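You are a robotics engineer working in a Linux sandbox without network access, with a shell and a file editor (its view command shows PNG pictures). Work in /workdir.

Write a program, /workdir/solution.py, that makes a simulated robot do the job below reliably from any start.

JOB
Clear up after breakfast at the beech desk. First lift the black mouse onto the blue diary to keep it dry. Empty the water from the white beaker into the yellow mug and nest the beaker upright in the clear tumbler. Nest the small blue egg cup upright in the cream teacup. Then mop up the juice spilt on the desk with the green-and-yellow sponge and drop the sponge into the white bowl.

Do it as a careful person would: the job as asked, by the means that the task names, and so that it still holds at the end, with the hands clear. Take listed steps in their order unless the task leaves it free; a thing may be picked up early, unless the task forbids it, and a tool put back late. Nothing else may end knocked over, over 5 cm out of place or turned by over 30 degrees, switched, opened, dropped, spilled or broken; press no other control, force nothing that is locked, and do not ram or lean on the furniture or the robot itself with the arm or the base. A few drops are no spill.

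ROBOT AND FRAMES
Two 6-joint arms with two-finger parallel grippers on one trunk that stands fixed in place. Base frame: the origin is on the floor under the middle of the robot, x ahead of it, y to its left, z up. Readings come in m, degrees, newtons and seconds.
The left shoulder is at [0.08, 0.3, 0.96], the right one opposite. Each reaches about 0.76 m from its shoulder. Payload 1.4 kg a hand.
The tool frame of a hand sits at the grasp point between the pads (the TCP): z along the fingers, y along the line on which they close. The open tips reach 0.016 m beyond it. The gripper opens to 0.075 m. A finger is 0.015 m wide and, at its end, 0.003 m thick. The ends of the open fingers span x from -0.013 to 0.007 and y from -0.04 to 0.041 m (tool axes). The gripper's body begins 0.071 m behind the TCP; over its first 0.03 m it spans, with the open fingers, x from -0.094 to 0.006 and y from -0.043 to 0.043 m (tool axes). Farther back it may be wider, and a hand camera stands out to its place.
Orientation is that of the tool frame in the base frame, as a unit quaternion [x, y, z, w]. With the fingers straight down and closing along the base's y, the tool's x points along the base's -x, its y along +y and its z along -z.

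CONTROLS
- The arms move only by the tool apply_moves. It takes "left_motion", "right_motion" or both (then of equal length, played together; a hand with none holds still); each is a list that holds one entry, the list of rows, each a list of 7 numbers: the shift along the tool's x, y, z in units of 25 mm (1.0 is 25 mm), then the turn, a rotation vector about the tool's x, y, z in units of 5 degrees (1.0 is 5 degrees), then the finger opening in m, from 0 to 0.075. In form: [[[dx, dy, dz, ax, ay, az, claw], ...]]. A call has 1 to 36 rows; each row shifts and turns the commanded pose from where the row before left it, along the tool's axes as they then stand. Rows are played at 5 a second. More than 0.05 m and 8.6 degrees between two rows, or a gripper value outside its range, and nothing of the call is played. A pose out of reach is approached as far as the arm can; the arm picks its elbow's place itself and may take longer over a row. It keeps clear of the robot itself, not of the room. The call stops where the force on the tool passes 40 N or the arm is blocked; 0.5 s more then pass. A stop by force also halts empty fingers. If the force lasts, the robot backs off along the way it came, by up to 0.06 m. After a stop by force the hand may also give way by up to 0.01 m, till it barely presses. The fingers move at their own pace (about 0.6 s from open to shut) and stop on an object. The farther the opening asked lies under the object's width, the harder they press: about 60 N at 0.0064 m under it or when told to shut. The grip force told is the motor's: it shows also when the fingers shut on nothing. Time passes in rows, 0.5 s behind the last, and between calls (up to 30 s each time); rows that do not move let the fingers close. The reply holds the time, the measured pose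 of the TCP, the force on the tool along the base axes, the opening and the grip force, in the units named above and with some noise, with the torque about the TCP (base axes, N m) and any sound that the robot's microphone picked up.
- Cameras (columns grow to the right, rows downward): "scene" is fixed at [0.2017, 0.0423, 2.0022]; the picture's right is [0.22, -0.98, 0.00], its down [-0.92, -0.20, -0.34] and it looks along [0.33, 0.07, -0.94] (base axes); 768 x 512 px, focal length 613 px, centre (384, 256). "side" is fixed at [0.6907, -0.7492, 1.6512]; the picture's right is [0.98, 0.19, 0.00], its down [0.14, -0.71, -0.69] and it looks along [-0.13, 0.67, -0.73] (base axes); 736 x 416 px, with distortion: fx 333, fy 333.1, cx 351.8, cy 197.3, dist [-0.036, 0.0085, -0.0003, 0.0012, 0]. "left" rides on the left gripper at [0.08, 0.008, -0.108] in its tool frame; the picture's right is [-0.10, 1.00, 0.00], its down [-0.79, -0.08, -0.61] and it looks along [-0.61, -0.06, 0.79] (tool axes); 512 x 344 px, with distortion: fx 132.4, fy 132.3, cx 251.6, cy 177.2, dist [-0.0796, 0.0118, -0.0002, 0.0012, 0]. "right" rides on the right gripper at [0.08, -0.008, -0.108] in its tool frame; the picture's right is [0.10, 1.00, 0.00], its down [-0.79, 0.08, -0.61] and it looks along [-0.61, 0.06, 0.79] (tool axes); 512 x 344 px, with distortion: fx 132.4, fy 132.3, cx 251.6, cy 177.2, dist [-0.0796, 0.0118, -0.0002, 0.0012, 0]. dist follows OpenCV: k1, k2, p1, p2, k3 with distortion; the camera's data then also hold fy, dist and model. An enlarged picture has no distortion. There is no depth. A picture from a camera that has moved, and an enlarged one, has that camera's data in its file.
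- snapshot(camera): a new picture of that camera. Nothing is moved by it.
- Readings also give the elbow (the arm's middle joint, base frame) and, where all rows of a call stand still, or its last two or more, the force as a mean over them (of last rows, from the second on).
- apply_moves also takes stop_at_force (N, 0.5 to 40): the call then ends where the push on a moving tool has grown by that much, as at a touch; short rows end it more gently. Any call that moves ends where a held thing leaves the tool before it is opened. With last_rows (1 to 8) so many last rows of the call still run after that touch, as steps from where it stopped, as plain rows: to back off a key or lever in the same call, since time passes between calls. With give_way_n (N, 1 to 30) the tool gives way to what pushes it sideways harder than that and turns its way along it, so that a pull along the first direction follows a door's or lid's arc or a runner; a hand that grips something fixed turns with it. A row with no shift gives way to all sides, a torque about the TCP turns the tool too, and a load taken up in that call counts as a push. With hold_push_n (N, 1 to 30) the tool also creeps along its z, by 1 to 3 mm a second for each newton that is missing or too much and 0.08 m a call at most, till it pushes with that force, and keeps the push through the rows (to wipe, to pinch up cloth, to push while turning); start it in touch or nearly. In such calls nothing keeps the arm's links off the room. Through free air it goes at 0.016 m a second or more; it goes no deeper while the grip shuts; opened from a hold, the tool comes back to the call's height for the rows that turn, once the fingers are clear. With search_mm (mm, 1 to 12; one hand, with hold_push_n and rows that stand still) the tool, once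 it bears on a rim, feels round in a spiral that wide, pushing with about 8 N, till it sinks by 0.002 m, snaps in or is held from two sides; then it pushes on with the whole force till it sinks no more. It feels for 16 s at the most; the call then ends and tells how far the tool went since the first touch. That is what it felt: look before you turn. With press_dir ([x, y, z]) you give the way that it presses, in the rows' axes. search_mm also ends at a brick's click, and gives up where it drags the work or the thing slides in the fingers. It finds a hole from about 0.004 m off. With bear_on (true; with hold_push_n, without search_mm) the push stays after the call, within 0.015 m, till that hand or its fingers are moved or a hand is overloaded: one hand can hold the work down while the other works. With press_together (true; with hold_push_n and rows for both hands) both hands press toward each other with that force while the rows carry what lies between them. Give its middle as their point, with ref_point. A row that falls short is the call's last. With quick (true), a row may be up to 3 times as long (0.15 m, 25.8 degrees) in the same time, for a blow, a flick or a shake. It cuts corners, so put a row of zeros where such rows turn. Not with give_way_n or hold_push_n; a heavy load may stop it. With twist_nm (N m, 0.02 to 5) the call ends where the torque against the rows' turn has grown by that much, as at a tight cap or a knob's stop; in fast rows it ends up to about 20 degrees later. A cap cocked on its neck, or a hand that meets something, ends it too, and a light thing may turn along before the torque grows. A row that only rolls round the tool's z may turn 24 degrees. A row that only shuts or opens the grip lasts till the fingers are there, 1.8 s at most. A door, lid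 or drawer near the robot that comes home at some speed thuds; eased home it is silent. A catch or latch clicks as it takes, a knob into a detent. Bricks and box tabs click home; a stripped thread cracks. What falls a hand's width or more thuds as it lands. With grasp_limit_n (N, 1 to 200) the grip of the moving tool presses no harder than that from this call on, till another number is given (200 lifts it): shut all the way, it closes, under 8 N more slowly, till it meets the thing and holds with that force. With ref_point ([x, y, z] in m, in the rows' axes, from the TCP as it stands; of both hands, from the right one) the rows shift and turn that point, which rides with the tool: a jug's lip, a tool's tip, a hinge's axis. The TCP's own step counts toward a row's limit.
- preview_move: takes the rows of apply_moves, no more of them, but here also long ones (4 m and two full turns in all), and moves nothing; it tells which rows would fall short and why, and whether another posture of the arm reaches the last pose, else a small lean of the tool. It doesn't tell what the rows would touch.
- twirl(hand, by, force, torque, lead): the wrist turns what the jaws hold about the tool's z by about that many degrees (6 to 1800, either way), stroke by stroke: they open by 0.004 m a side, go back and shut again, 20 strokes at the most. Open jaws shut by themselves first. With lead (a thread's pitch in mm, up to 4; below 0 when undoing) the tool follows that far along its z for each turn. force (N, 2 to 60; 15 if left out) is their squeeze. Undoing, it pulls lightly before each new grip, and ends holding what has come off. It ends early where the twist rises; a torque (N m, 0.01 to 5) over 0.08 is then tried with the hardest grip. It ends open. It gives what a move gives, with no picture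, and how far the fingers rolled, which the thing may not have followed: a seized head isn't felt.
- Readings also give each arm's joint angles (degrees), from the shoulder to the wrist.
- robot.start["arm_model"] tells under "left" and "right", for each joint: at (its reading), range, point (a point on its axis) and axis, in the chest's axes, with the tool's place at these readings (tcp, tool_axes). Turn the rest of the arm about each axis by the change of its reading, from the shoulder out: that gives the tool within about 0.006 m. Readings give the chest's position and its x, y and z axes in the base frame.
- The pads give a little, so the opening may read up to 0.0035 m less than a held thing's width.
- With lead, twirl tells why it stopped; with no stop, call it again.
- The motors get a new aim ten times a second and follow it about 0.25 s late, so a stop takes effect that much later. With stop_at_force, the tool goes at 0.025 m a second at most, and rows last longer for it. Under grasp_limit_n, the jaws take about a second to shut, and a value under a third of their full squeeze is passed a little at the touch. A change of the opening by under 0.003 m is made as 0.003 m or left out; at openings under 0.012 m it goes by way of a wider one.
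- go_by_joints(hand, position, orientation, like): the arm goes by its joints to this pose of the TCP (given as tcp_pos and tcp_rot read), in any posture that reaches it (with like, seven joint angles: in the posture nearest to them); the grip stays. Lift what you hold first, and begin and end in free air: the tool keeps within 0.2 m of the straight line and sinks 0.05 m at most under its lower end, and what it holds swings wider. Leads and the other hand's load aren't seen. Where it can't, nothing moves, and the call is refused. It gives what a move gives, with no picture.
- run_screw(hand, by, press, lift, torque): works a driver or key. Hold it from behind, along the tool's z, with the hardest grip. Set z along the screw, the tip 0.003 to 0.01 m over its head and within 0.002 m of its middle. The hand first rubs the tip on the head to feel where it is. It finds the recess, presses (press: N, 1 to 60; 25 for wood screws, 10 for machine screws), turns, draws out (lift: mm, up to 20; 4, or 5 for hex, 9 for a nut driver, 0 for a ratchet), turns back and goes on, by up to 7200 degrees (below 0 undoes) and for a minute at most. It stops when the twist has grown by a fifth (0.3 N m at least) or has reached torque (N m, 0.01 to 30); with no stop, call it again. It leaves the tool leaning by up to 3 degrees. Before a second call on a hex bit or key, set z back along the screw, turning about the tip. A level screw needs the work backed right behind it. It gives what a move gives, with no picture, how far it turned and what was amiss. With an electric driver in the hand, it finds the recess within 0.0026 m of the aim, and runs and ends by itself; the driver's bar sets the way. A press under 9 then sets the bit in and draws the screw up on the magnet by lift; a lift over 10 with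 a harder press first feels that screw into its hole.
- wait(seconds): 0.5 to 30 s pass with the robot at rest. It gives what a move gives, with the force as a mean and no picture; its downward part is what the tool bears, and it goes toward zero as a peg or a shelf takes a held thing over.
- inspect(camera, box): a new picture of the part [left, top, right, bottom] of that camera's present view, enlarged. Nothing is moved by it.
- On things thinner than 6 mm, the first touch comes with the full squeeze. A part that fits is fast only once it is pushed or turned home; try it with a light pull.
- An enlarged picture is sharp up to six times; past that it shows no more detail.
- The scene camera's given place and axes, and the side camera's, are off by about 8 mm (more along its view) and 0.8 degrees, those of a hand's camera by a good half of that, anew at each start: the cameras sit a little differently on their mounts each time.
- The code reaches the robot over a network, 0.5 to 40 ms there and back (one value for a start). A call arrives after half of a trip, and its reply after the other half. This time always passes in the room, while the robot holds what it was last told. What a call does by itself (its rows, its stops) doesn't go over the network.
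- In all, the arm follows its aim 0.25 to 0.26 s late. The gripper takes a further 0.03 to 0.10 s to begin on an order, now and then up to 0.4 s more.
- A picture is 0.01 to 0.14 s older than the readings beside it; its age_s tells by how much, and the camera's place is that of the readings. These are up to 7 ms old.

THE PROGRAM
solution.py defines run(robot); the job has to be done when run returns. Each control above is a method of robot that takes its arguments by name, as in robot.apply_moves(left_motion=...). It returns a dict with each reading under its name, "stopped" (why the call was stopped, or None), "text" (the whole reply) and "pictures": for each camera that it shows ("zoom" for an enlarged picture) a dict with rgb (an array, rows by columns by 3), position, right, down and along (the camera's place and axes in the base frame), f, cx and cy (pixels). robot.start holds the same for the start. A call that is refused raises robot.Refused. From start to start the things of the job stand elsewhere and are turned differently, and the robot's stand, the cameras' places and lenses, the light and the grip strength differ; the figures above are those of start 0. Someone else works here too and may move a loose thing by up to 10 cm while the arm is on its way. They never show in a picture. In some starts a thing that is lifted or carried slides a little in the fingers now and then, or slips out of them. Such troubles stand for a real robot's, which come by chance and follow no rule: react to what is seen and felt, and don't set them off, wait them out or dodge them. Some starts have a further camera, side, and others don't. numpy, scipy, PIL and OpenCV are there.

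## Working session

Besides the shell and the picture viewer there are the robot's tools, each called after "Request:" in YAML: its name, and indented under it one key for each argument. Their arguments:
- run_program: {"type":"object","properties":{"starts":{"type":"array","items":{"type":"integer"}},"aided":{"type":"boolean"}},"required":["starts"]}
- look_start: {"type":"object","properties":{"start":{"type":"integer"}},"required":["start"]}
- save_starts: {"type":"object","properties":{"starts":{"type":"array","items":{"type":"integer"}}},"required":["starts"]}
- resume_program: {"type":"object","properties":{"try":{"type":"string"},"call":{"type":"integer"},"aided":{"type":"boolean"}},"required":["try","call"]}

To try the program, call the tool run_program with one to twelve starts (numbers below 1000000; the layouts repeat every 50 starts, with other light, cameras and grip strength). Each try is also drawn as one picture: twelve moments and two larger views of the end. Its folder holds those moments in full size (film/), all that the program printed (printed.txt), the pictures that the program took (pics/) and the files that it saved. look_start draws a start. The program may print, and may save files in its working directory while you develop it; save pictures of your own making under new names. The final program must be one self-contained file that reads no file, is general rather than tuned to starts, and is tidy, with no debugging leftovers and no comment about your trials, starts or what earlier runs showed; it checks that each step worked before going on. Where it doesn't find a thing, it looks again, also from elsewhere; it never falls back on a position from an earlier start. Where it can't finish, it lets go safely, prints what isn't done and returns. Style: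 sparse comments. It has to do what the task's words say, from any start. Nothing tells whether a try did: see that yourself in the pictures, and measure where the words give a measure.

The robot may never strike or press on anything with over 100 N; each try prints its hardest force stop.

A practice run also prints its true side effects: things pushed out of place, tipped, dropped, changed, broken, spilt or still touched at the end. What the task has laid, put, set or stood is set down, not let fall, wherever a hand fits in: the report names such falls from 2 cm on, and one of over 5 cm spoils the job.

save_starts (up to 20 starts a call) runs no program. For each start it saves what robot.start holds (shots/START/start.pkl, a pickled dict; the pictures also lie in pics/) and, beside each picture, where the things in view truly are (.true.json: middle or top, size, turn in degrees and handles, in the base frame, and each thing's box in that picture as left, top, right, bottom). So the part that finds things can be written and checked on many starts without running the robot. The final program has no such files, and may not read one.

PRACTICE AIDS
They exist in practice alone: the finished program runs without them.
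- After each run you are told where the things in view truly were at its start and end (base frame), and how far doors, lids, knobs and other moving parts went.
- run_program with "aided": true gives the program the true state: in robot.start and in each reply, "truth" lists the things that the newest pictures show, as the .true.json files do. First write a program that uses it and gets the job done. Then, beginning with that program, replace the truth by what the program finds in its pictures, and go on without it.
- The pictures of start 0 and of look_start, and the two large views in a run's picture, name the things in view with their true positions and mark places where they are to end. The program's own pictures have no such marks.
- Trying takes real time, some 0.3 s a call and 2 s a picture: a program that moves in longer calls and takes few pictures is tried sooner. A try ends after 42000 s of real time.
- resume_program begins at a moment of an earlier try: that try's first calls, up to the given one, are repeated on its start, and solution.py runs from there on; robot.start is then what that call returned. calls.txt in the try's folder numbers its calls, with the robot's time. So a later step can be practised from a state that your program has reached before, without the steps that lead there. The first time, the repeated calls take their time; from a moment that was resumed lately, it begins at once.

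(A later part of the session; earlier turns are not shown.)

```bash
cd /workdir; cat src/a_base.py src/b_shapes.py src/c_view.py src/d_arm.py
```

```text
"""Clears the breakfast desk: mouse onto diary, water into mug, cups nested, juice mopped up."""
import contextlib
import copy
import functools
import itertools

import cv2
import numpy as np
from scipy.spatial.transform import Rotation

DESK = 0.79
UP = np.array([0.0, 0.0, 1.0])


class Trouble(Exception):
    """A step did not work out and cannot go on as planned."""


class Hopeless(Trouble):
    """A step that is not worth another try."""


def unit(v):
    v = np.asarray(v, float)
    return v / (np.linalg.norm(v, axis=-1, keepdims=True) + 1e-12)


def norm(v):
    return np.linalg.norm(v, axis=-1)


def turn(vector):
    return Rotation.from_rotvec(vector).as_matrix()


def turn_of(matrix):
    return Rotation.from_matrix(matrix).as_rotvec()


def about(axis, degrees):
    a, i, j = np.radians(degrees), (axis + 1) % 3, (axis + 2) % 3
    R = np.zeros(np.shape(a) + (3, 3))
    R[..., axis, axis] = 1
    R[..., i, i] = R[..., j, j] = np.cos(a)
    R[..., j, i], R[..., i, j] = np.sin(a), -np.sin(a)
    return R


def level(degrees):
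    a = np.radians(degrees)
    return np.stack([np.cos(a), np.sin(a), 0 * a], -1)


def bearing(v):
    return float(np.degrees(np.arctan2(v[1], v[0])))


def wrap(degrees, period=360):
    return (degrees + period / 2) % period - period / 2


def ramp(x, low, high):
    return np.clip((x - low) / (high - low), 0, 1)


# ---------------------------------------------------------------- the things

def lathe(profile, n=72):
    ring = level(np.arange(n) * 360 / n)
    return np.concatenate([ring * r + UP * z for r, z in profile])


def slab(length, width, low, high, corner=0.0):
    arcs = [level(np.linspace(a, a + 90, 5)) * corner
            + np.sign(level(a + 45.0)) * [length / 2 - corner, width / 2 - corner, 0]
            for a in (0, 90, 180, 270)]
    edge = np.concatenate([np.r_[arc, np.linspace(arc[-1], after[0], 12)[1:-1]]
                           for arc, after in zip(arcs, arcs[1:] + arcs[:1])])
    return np.concatenate([edge + UP * z for z in (low, high)])


def pebble(length, width, middle, half_height):
    a = np.radians(np.linspace(-60, 88, 17))
    return lathe(zip(np.cos(a), middle + half_height * np.sin(a))) * [length / 2, width / 2, 1]


def fingertip(side):
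    levels = [(0.016, -0.002, 0.0018), (0.015, -0.006, 0.0025), (0.012, -0.0102, 0.0032), (0.006, -0.0165, 0.0042),
              (0.0, -0.021, 0.0052), (-0.008, -0.027, 0.007)]
    return np.array([point for z, far, thick in levels
                     for point in ([0.0045, 0, z], [0.0045, side * thick, z], [far, 0, z])])


PROFILES = {
    "beaker": [[(0.0268, 0.0), (0.0278, 0.003), (0.0322, 0.089), (0.0315, 0.09)]],
    "mug": [[(0.0355, 0.0), (0.0385, 0.006), (0.0395, 0.094), (0.0383, 0.095)]],
    "tumbler": [[(0.034, 0.0), (0.0398, 0.092)]],
    "egg cup": [[(0.012, 0.024), (0.018, 0.03), (0.0228, 0.04), (0.0248, 0.061), (0.0244, 0.062)],
                [(0.0208, 0.0), (0.02, 0.003), (0.0093, 0.012)]],
    "teacup": [[(0.0222, 0.0), (0.0315, 0.012), (0.0398, 0.028), (0.0424, 0.045), (0.0438, 0.061), (0.0428, 0.062)]],
    "bowl": [[(0.036, 0.0), (0.053, 0.016), (0.0655, 0.035), (0.0728, 0.052), (0.075, 0.067), (0.0738, 0.068)]],
}
PIECES = {name: [lathe(p) for p in parts] for name, parts in PROFILES.items()}
PIECES["mouse"] = [pebble(0.112, 0.065, 0.02, 0.019)]
PIECES["diary"] = [slab(0.21, 0.0992, 0.0, 0.02, 0.001)]
PIECES["sponge"] = [slab(0.093, 0.063, 0.0, 0.032, 0.007)]
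PIECES["spot"] = [np.zeros((1, 3))]
PIECES["finger-"], PIECES["finger+"] = [fingertip(-1)], [fingertip(1)]
TUMBLER_RIM = 0.0385
WALL = 0.003
HANDLE = {"mug": 0.078, "teacup": 0.07}
HUE = {"beaker": "white", "mug": "yellow", "tumbler": None, "egg cup": "blue", "teacup": "white", "bowl": "white",
       "mouse": "black", "diary": "blue", "sponge": "green", "finger-": "black", "finger+": "black"}
COLOUR = {**HUE, "mug": "yellow cup", "egg cup": "blue cup", "sponge": "foam"}


class Thing:
    """A thing's pose: the middle of its foot, and its axes."""

    def __init__(self, name, p, R=None):
        self.name = name
        self.p = np.array(p, float)
        self.R = np.eye(3) if R is None else np.array(R)
        self.height = max(piece[:, 2].max() for piece in PIECES[name])
        self.radius = max(norm(piece[:, :2]).max() for piece in PIECES[name])
        self.handle = None

    @property
    def yaw(self):
        return bearing(self.R[:, 0])

    @property
    def top(self):
        return self.p + self.R[:, 2] * self.height

    def pieces(self):
        return [piece @ self.R.T + self.p for piece in PIECES[self.name]]

    def handle_piece(self):
        if self.handle is None:
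            return []
        corners = [[x, y, z] for x in (0.03, HANDLE[self.name]) for y in (-0.007, 0.007) for z in (0.015, self.height - 0.005)]
        return [corners @ about(2, self.handle).T + self.p]

    def moved(self, p=None, R=None, handle=True):
        twin = Thing(self.name, self.p if p is None else p, self.R if R is None else R)
        twin.handle = self.handle if handle else None
        return twin


def outside(*excess):
    """Distance from a block, given how far a point lies beyond each pair of its faces."""
    excess = np.stack(np.broadcast_arrays(*excess))
    return np.sqrt(np.sum(np.maximum(excess, 0) ** 2, 0)) + np.minimum(excess.max(0), 0)


def gap(thing, points, hollow=False):
    """How far the points are from a standing thing."""
    x, y, z = np.moveaxis((points - thing.p) @ thing.R, -1, 0)
    above = z - thing.height
    if thing.name not in PROFILES:
        a, b = PIECES[thing.name][0].max(0)[:2]
        if thing.name != "mouse":
            return outside(np.abs(x) - a, np.abs(y) - b, above)
        k = np.hypot(x / a, y / b)
        return outside(k * (k - 1) / (np.hypot(x / a ** 2, y / b ** 2) + 1e-9), above)
    radii, heights = np.array(PROFILES[thing.name][0]).T
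    beyond = np.hypot(x, y) - (thing.radius if thing.name == "egg cup" else np.interp(z, heights, radii))
    distance = outside(np.abs(beyond + WALL / 2) - WALL / 2 if hollow else beyond, above)
    if thing.handle is not None:
        x, y, _ = np.moveaxis((points - thing.p) @ about(2, thing.handle), -1, 0)
        reach = (HANDLE[thing.name] - thing.radius) / 2
        distance = np.minimum(distance, outside(np.abs(x - thing.radius - reach) - reach, np.abs(y) - 0.007, above + 0.005))
    return distance


# ---------------------------------------------------------------- pictures

class View:
    """An undistorted picture with its camera, and how much each pixel looks like each colour."""

    def __init__(self, picture):
        self.raw = picture["rgb"].astype(np.float32)
        self.rgb = cv2.GaussianBlur(self.raw, (0, 0), 0.7)
        self.size = np.array(self.rgb.shape[1::-1])
        self.f = float(picture["f"])
        self.centre = np.array([picture["cx"], picture["cy"]], float) - 0.5
        self.p = np.array(picture["position"], float)
        self.R = Rotation.from_matrix(np.array([picture[k] for k in ("right", "down", "along")]).T).as_matrix()
        self.hidden = np.zeros(self.rgb.shape[:2], np.float32)

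    def like(self):
        return colours(self.rgb)

    def project(self, points):
        c = (points - self.p) @ self.R
        return c[..., :2] / np.maximum(c[..., 2:], 1e-3) * self.f + self.centre

    def depth(self, points):
        return (points - self.p) @ self.R[:, 2]

    def rays(self, uv):
        xy = (np.asarray(uv, float) - self.centre) / self.f
        return np.concatenate([xy, np.ones_like(xy[..., :1])], -1) @ self.R.T

    def on_plane(self, uv, z):
        rays = self.rays(uv)
        return self.p + rays * (z - self.p[2]) / rays[..., 2:]

    def within(self, uv, margin=0):
        return np.all((uv >= margin) & (uv <= self.size - 1 - margin), -1)

    def shift(self, by, rotation, pivot):
        self.p = pivot + rotation @ (self.p - pivot) + by
        self.R = rotation @ self.R


def sample(image, uv, outside=None):
    flat = np.ascontiguousarray(uv.reshape(-1, uv.shape[-2], 2) if uv.ndim > 2 else uv[None], np.float32)
    border = cv2.BORDER_REPLICATE if outside is None else cv2.BORDER_CONSTANT
    got = cv2.remap(image, flat, None, cv2.INTER_LINEAR, borderMode=border, borderValue=outside or 0)
    return got.reshape(uv.shape[:-1] + image.shape[2:])


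def disc(radius):
    return cv2.getStructuringElement(cv2.MORPH_ELLIPSE, (2 * radius + 1, 2 * radius + 1))


def colours(rgb):
    hue, sat, val = cv2.split(cv2.cvtColor(rgb / 255, cv2.COLOR_RGB2HSV))

    def band(low, high, soft):
        return ramp(hue, low - soft, low) * ramp(hue, high + soft, high)

    like = {
        "wood": band(22, 37, 5) * ramp(sat, 0.3, 0.42) * ramp(val, 0.1, 0.18),
        "yellow": band(45, 65, 5) * ramp(sat, 0.35, 0.55) * ramp(val, 0.08, 0.15),
        "blue": band(210, 245, 12) * ramp(sat, 0.25, 0.42) * ramp(val, 0.08, 0.16),
        "green": band(95, 170, 20) * ramp(sat, 0.22, 0.4) * ramp(val, 0.04, 0.09),
        "white": ramp(sat, 0.42, 0.28) * ramp(val, 0.14, 0.24),
    }
    like["foam"] = np.maximum(like["green"], like["yellow"])
    like["yellow cup"] = np.maximum(like["yellow"], 0.5 * like["white"])
    like["blue cup"] = np.maximum(like["blue"], 0.5 * like["white"])
    like["black"] = ramp(val, 0.36, 0.22) * np.maximum(ramp(sat, 0.5, 0.35), ramp(val, 0.16, 0.1))
    return {k: v.astype(np.float32) for k, v in like.items()}


def hull_of(view, points):
    points = points[view.depth(points) > 0.01]
    if len(points) < 6:
        return None
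    uv = view.project(points)
    order = cv2.convexHull(uv.astype(np.float32), returnPoints=False)[:, 0]
    return (points[order], uv[order]) if len(order) > 2 else None


def paint(view, mask, points):
    hull = hull_of(view, points)
    if hull:
        cv2.fillConvexPoly(mask, np.round(np.clip(hull[1], -8000, 8000) * 4).astype(np.int32), 1, shift=2)


def outline(view, thing, spacing=5.0):
    """Points on a thing's silhouette within the picture, with their outward normals there."""
    hulls = [h for h in (hull_of(view, piece) for piece in thing.pieces()) if h]
    points, normals = [np.zeros((0, 3))], [np.zeros((0, 2))]
    for k, (X, uv) in enumerate(hulls):
        side = np.roll(uv, -1, 0) - uv
        along = np.r_[0, np.cumsum(norm(side))]
        at = np.arange(0.5, along[-1], max(along[-1] / 600, spacing))
        i = np.searchsorted(along, at) - 1
        t = (at - along[i]) / (along[i + 1] - along[i])
        A, B = X[i], np.roll(X, -1, 0)[i]
        t = (t * view.depth(A) / (t * view.depth(A) + (1 - t) * view.depth(B)))[:, None]
        P = A * (1 - t) + B * t
        keep = view.within(view.project(P), 4) & (view.depth(P) > 0.03)
        if thing.name.startswith("finger"):
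            keep &= P[:, 2] > -0.007
        if len(hulls) == 2:
            other = hulls[1 - k][1].astype(np.float32)
            keep &= np.array([cv2.pointPolygonTest(other, tuple(u), True) < -3 for u in view.project(P).tolist()], bool)
            height = (P - thing.p) @ thing.R[:, 2]
            keep &= np.abs(height - 0.02) > 0.0095
        points.append(P[keep])
        normals.append(unit(side[i][keep][:, ::-1] * [1, -1]))
    return np.concatenate(points), np.concatenate(normals)


def clear_outlines(view, things, only=None):
    """The outlines without what nearer things or the robot hide."""
    mask = view.hidden.copy()
    found = {}
    for thing in sorted(things, key=lambda t: (t.name == "diary", norm((t.p + t.top) / 2 - view.p))):
        for piece in thing.handle_piece():
            paint(view, mask, piece)
        P, n = outline(view, thing) if only in (None, thing.name) else ((), ())
        if len(P):
            uv = view.project(P)
            free = sample(mask, np.stack([uv - 3 * n, uv + 4 * n])).max(0) < 0.5
            if free.sum() > 7:
                found[thing.name] = P[free], n[free]
        if thing.name != "tumbler":
            for piece in thing.pieces():
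                paint(view, mask, piece)
    return found


def edge_offsets(view, uv, normals, colour, reach):
    """How far along each normal the thing's edge lies, and how plain it is."""
    step = max(1.0, reach / 16)
    s = np.arange(-np.ceil(reach / step) - 4, np.ceil(reach / step) + 5) * step
    line = uv[:, None] + normals[:, None] * s[None, :, None]
    sideways = normals[:, None, ::-1] * [1, -1]
    rgb = sum(sample(view.rgb, line + sideways * k) for k in (-1.5, 0, 1.5)) / 3
    change = norm(rgb[:, 2:] - rgb[:, :-2]) / (0.25 * norm(rgb[:, 2:] + rgb[:, :-2]) + 40)
    like = sample(view.like[colour], line)
    inner = (like[:, :-8] + like[:, 1:-7] + like[:, 2:-6]) / 3
    outer = (like[:, 8:] + like[:, 7:-1] + like[:, 6:-2]) / 3
    middle = change[:, 3:-3]
    peak = (middle >= change[:, 2:-4]) & (middle >= change[:, 4:-2])
    plain = np.minimum(middle / 0.2, 1) * (0.25 + 0.75 * inner) * (1 - 0.6 * outer) * peak
    best = np.argmax(plain * np.exp(-0.7 * (s[4:-4] / reach) ** 2) * (1 + 0.2 * middle), 1)
    i = np.arange(len(uv))
    a, b, c = change[i, best + 2], change[i, best + 3], change[i, best + 4]
    fine = np.clip(0.5 * (a - c) / np.minimum(a - 2 * b + c, -1e-6), -0.5, 0.5)
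    return s[best + 4] + fine * step, plain[i, best]


def slopes(view, points, normals):
    """Change of the picture place along the normal for a shift of each point."""
    c = (points - view.p) @ view.R
    g = np.c_[normals, -np.sum(normals * c[:, :2], 1) / c[:, 2]] * view.f / c[:, 2:]
    return g @ view.R.T


def tumbler_lines(view, thing, spacing=5.0):
    """Points on the glass's dark rim, with their normals in the picture."""
    ring = level(np.arange(0, 360, 4.0))
    P = thing.top + ring * TUMBLER_RIM - UP * 0.0008
    uv = view.project(P)
    n = unit((view.project(P + np.cross(UP, ring) * 0.001) - uv)[:, ::-1] * [1, -1])
    keep = view.within(uv, 4) & (view.depth(P) > 0.03)
    if keep.any():
        keep &= sample(view.hidden, uv) < 0.5
    return P[keep], n[keep]


def line_offsets(view, uv, normals, width, reach):
    """How far along each normal a thin line lies, dark or glinting, and how plain it is."""
    half = int(np.clip(round(0.5 * width + 1.5), 2, 8))
    s = np.arange(-np.ceil(reach) - half - 1, np.ceil(reach) + half + 2)
    line = uv[:, None] + normals[:, None] * s[None, :, None]
    sideways = normals[:, None, ::-1] * [1, -1]
    rgb = sum(sample(view.rgb, line + sideways * k) for k in (-1.5, 0, 1.5)) / 3
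    before, here, after = rgb[:, :-2 * half], rgb[:, half:-half], rgb[:, 2 * half:]
    ridge = np.sum((here - before) * (here - after), -1)
    ridge = np.sqrt(np.maximum(ridge, 0)) / (0.25 * norm(before + after) + 40)
    ridge = cv2.GaussianBlur(ridge, (5, 1), 0.3 * half)
    peak = (ridge[:, 1:-1] >= ridge[:, :-2]) & (ridge[:, 1:-1] >= ridge[:, 2:])
    at = s[half + 1:-half - 1]
    best = np.argmax(ridge[:, 1:-1] * peak * np.exp(-0.7 * (at / reach) ** 2), 1)
    i = np.arange(len(uv))
    a, b, c = ridge[i, best], ridge[i, best + 1], ridge[i, best + 2]
    fine = np.clip(0.5 * (a - c) / np.minimum(a - 2 * b + c, -1e-6), -0.5, 0.5)
    return at[best] + fine, np.minimum(b / 0.2, 1) * peak[i, best]


def measure(view, things, reach, only=None):
    """For each thing in sight: outline points, their slopes, edge offsets and plainness."""
    found = {}
    for name, (P, n) in clear_outlines(view, things, only).items():
        if name != "tumbler":
            found[name] = (P, slopes(view, P, n), *edge_offsets(view, view.project(P), n, COLOUR[name], reach))
    for thing in things:
        if thing.name == "tumbler" and only in (None, "tumbler") and view.p[2] > thing.top[2] + 0.3 * norm((view.p - thing.p)[:2]):
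            P, n = tumbler_lines(view, thing)
            if len(P) > 7:
                width = 0.0025 * view.f / view.depth(thing.top)
                found[thing.name] = (P, slopes(view, P, n), *line_offsets(view, view.project(P), n, width, reach))
    return found


def search(view, things, camera, pivot):
    """The shift and turn of the view that best lays the things on their colours."""
    groups = []
    for name, (P, n) in clear_outlines(view, things).items():
        if COLOUR[name]:
            pick = np.linspace(0, len(P) - 1, min(len(P), 36)).astype(int)
            pixel = (n[pick] @ view.R[:, :2].T) * (view.depth(P[pick]) / view.f)[:, None]
            groups.append((COLOUR[name], P[pick], pixel, min(len(P) / 40, 1.0)))
    best = np.zeros(6)
    if not groups:
        return best
    random = np.random.default_rng(0)
    inverse, spread, middle = np.linalg.inv(camera), camera * 1.5, best
    for blur, count in ((7, 1500), (5, 700), (4, 500), (3, 400), (2, 400), (1.5, 300)):
        tries = np.r_[[best, np.zeros(6)], random.multivariate_normal(middle, spread, count)]
        rotations = turn(tries[:, 3:]) @ view.R
        places = pivot + turn(tries[:, 3:]) @ (view.p - pivot) + tries[:, :3]
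        score = -0.012 * np.sum(tries @ inverse * tries, 1)
        maps = {c: cv2.GaussianBlur(view.like[c], (0, 0), blur) for c in {g[0] for g in groups}}
        for colour, P, pixel, weight in groups:
            c = (np.r_[P - pixel * (blur + 1), P + pixel * (blur + 1)] - places[:, None]) @ rotations
            like = sample(maps[colour], c[..., :2] / np.maximum(c[..., 2:], 1e-3) * view.f + view.centre)
            score += weight * (like[:, :len(P)] - like[:, len(P):]).mean(1)
        elite = tries[np.argsort(-score)[:30]]
        best, middle = elite[0], elite[:10].mean(0)
        spread = np.cov(elite.T) + camera * 0.004
    return best


def fit(view, things, loose, camera=None, pivot=None, reaches=(9, 7, 5, 4, 3, 3), start=None, only=None):
    """Moves the view and the things till the outlines lie on the edges.

    loose gives, by name, how far a thing may shift and turn (six spreads); camera is the covariance of
    the view's shift and turn about pivot. Returns each thing's share of matched outline and the
    covariance that is left for the view.
    """
    free = [t for t in things if t.name in loose]
    size = 6 + 6 * len(free)
    prior = np.zeros((size, size))
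    prior[:6, :6] = np.eye(6) * 1e12 if camera is None else np.linalg.inv(camera)
    for k, thing in enumerate(free):
        block = slice(6 + 6 * k, 12 + 6 * k)
        prior[block, block] = np.diag(1 / (np.array(loose[thing.name]) + 1e-6) ** 2)
    pivot = view.p.copy() if pivot is None else np.array(pivot)
    gone, normal, share = np.zeros(size), prior, {}
    if start is not None:
        gone[:6] = start
        view.shift(start[:3], turn(start[3:]), pivot)
        pivot = pivot + start[:3]
    for reach in reaches:
        blocks = []
        for name, (P, g, offset, plain) in measure(view, things, reach, only).items():
            J = np.zeros((len(P), size))
            J[:, :6] = -np.c_[g, np.cross(P - pivot, g)]
            for k, thing in enumerate(free):
                if thing.name == name:
                    J[:, 6 + 6 * k:12 + 6 * k] = np.c_[g, np.cross(P - thing.p, g)]
            spread = np.hypot(0.7, 0.0005 * norm(g))
            blocks.append((name, J, offset, plain, spread))
        step, share = np.zeros(size), {}
        for soften in (1.0, 0.6, 0.4, 0.3):
            normal, pull = prior.copy(), -prior @ gone
            for name, J, offset, plain, spread in blocks:
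                miss = offset - J @ step
                trust = plain / (1 + (miss / np.maximum(soften * reach * 0.6, 1.3 * spread)) ** 2) ** 2
                w = trust * min(1, 25 / len(J)) / np.maximum(spread, 0.15 * reach) ** 2
                normal += J.T @ (J * w[:, None])
                pull += J.T @ (w * offset)
                share[name] = (float(np.mean((np.abs(miss) < 2 * spread) & (plain > 0.2))), len(J))
            step = np.linalg.solve(normal, pull)
        gone += step
        view.shift(step[:3], turn(step[3:6]), pivot)
        pivot = pivot + step[:3]
        for k, thing in enumerate(free):
            thing.p = thing.p + step[6 + 6 * k:9 + 6 * k]
            thing.R = turn(step[9 + 6 * k:12 + 6 * k]) @ thing.R
    return share, np.linalg.inv(normal)[:6, :6]


def agreement(view, things, only=None):
    """For each thing in sight: the share of its outline that lies on an edge of its colour, and the outline's size."""
    found = {}
    for name, (P, g, offset, plain) in measure(view, things, 4, only).items():
        near = np.abs(offset) < 2 * np.hypot(0.7, 0.0005 * norm(g))
        found[name] = float(np.mean(near * ramp(plain, 0.08, 0.35))), len(P)
    return found


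# ---------------------------------------------------------------- the arm's geometry

DOWN = np.diag([-1.0, 1.0, -1.0])
OPEN = 0.075
NO = 1000.0


def tool(heading, pitch, bank=0.0):
    """Tool axes: fingers leaning by pitch toward heading, the closing line tilted by bank."""
    heading, pitch, bank = np.broadcast_arrays(heading, pitch, bank)
    return about(2, heading) @ about(0, bank) @ about(1, -pitch) @ DOWN


class Chain:
    """Closed-form kinematics. Joints: heading, shoulder, elbow, wrist pitch, wrist yaw, roll."""

    def __init__(self, start, hand):
        model = start["arm_model"][hand]
        point = np.array(model["point"]) + start["chest position"]
        axis = unit(model["axis"])
        R = Rotation.from_matrix(np.array(model["tool_axes"]).T).as_matrix()
        tcp = np.array(model["tcp"]) + start["chest position"]
        wrist = point[6] + axis[6] * ((point[5] - point[6]) @ axis[6])
        self.base = point[0] * [1, 1, 0]
        self.wrist = R.T @ (wrist - tcp)
        flat = about(2, -bearing(wrist - self.base))
        shoulder, elbow, hinge, wrist = ((np.array([point[1], point[3], point[4], wrist]) - self.base) @ flat.T)[:, ::2]
        self.shoulder = shoulder
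        self.upper, self.fore, self.neck = norm(elbow - shoulder), norm(hinge - elbow), norm(wrist - hinge)
        z = flat @ R[:, 2]
        now = np.cumsum(np.array(model["at"])[[1, 3, 4]])
        self.zero = now + [bearing(elbow - shoulder), bearing(hinge - elbow), bearing([-z[2], z[0]])]
        limits = np.array(model["range"], float)[[0, 1, 3, 4, 5, 6]]
        limits[0] = -80, 80
        limits[4] -= limits[4].mean()
        self.low, self.high = limits.T

    def forward(self, q):
        """TCP, tool axes, and the joints' places and axes."""
        q = np.asarray(q, float)
        angle = np.radians(self.zero - np.cumsum(q[..., 1:4], -1))[..., None]
        out = level(q[..., 0])
        side = np.cross(UP, out)
        shoulder = self.base + out * self.shoulder[0] + UP * self.shoulder[1]
        elbow = shoulder + self.upper * (out * np.cos(angle[..., 0, :]) + UP * np.sin(angle[..., 0, :]))
        hinge = elbow + self.fore * (out * np.cos(angle[..., 1, :]) + UP * np.sin(angle[..., 1, :]))
        neck = out * np.sin(angle[..., 2, :]) - UP * np.cos(angle[..., 2, :])
        wrist = hinge + self.neck * neck
        R = (about(2, q[..., 0]) @ about(1, -np.degrees(angle[..., 2, 0])) @ about(0, q[..., 4])
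             @ DOWN @ about(2, q[..., 5]))
        places = np.stack([self.base + 0 * out, shoulder, elbow, hinge, wrist, wrist], -2)
        axes = np.stack([UP + 0 * out, side, side, side, np.cross(neck, side), R[..., 2]], -2)
        return wrist - R @ self.wrist, R, places, axes

    def inverse(self, p, R):
        """Joints for a pose, and how many degrees they keep from their ends (below zero: out of reach)."""
        wrist = p + R @ self.wrist - self.base
        heading = np.degrees(np.arctan2(wrist[..., 1], wrist[..., 0]))
        local = about(2, -heading) @ R
        pitch = np.arctan2(local[..., 0, 2], -local[..., 2, 2])
        yaw = np.degrees(np.arcsin(np.clip(local[..., 1, 2], -1, 1)))
        roll = np.degrees(np.arctan2(local[..., 1, 0], local[..., 1, 1]))
        x = norm(wrist[..., :2]) - self.neck * np.sin(pitch) - self.shoulder[0]
        z = wrist[..., 2] + self.neck * np.cos(pitch) - self.shoulder[1]
        span = np.hypot(x, z)
        bend = np.arccos(np.clip((span ** 2 - self.upper ** 2 - self.fore ** 2) / (2 * self.upper * self.fore), -1, 1))
        upper = np.arctan2(z, x) + np.arctan2(self.fore * np.sin(bend), self.upper + self.fore * np.cos(bend))
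        sums = self.zero - np.degrees(np.stack([upper, upper - bend, pitch], -1))
        q = np.concatenate([heading[..., None], np.diff(sums, axis=-1, prepend=0), yaw[..., None], roll[..., None]], -1)
        spare = np.minimum(q - self.low, self.high - q).min(-1)
        return q, np.minimum(spare, (self.upper + self.fore - 0.011 - span) * 215)


@functools.lru_cache(64)
def hand_points(width, camera_side):
    """Balls (x, y, z, radius) that fill the hand, in tool axes, and how many of them are the fingers'."""
    fingers, rest = [], []
    for side in (-1, 1):
        for z, far, thick in ((0.0145, -0.008, 0.003), (0.008, -0.015, 0.004), (0.0, -0.022, 0.005),
                              (-0.01, -0.029, 0.008), (-0.022, -0.038, 0.012), (-0.034, -0.05, 0.018),
                              (-0.046, -0.066, 0.024)):
            r = thick / 2
            fingers += [[x, side * (width / 2 + r), z, r] for x in np.linspace(0.006 - r, far + r, 3 if z > -0.03 else 4)]
        rest += [[x, side * (width / 2 + y), -0.062, 0.01] for x in np.linspace(-0.085, -0.003, 6) for y in (0.008, 0.022)]
    rest += [[x, y, -0.086, 0.015] for x in np.linspace(-0.08, -0.008, 4) for y in (-0.029, 0, 0.029)]
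    rest += [[-0.044, 0, z, 0.031] for z in (-0.115, -0.14)] + [[-0.044, 0, -0.175, 0.042], [-0.083, 0, -0.113, 0.022]]
    rest += [[x, camera_side * 0.008 * (x + 0.044) / 0.13, -0.12, 0.008] for x in np.linspace(-0.005, 0.07, 6)]
    rest += [[0.087, camera_side * 0.009, -0.118, 0.018]]
    return np.array(fingers + rest), len(fingers)


def hand_blocks(width):
    """Convex blocks that cover what the hand hides from its own camera."""
    blocks = [np.array([[x, y, z] for x in (-0.094, 0.008) for y in (-0.07, 0.07) for z in (-0.056, -0.1)])]
    for side in (-1, 1):
        levels = ((0.017, -0.011, 0.004), (0.0, -0.025, 0.007), (-0.06, -0.09, 0.032))
        blocks.append(np.array([[x, side * (width / 2 + y), z] for z, far, thick in levels
                                for x in (far, 0.007) for y in (-0.001, thick)]))
    return blocks


def tool_view(picture, p, R):
    """A hand camera's picture with the camera's place in tool axes."""
    view = View(picture)
    view.p, view.R = R.T @ (view.p - p), R.T @ view.R
    return view


def mount_error(view, width):
    """Where the hand camera sits against its given place, from the fingertips in its picture."""
    fingers = [Thing("finger" + sign, [0, float(sign + "0.5") * width, 0]) for sign in "-+"]
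    given = view.p.copy()
    spread = np.diag(np.r_[[0.004] * 3, [0.004] * 3] ** 2)
    start = search(view, fingers, spread, np.zeros(3))
    share, _ = fit(view, fingers, {}, spread, np.zeros(3), start=start)
    return view.p - given, min(share.get(f.name, (0, 0))[0] for f in fingers)
```

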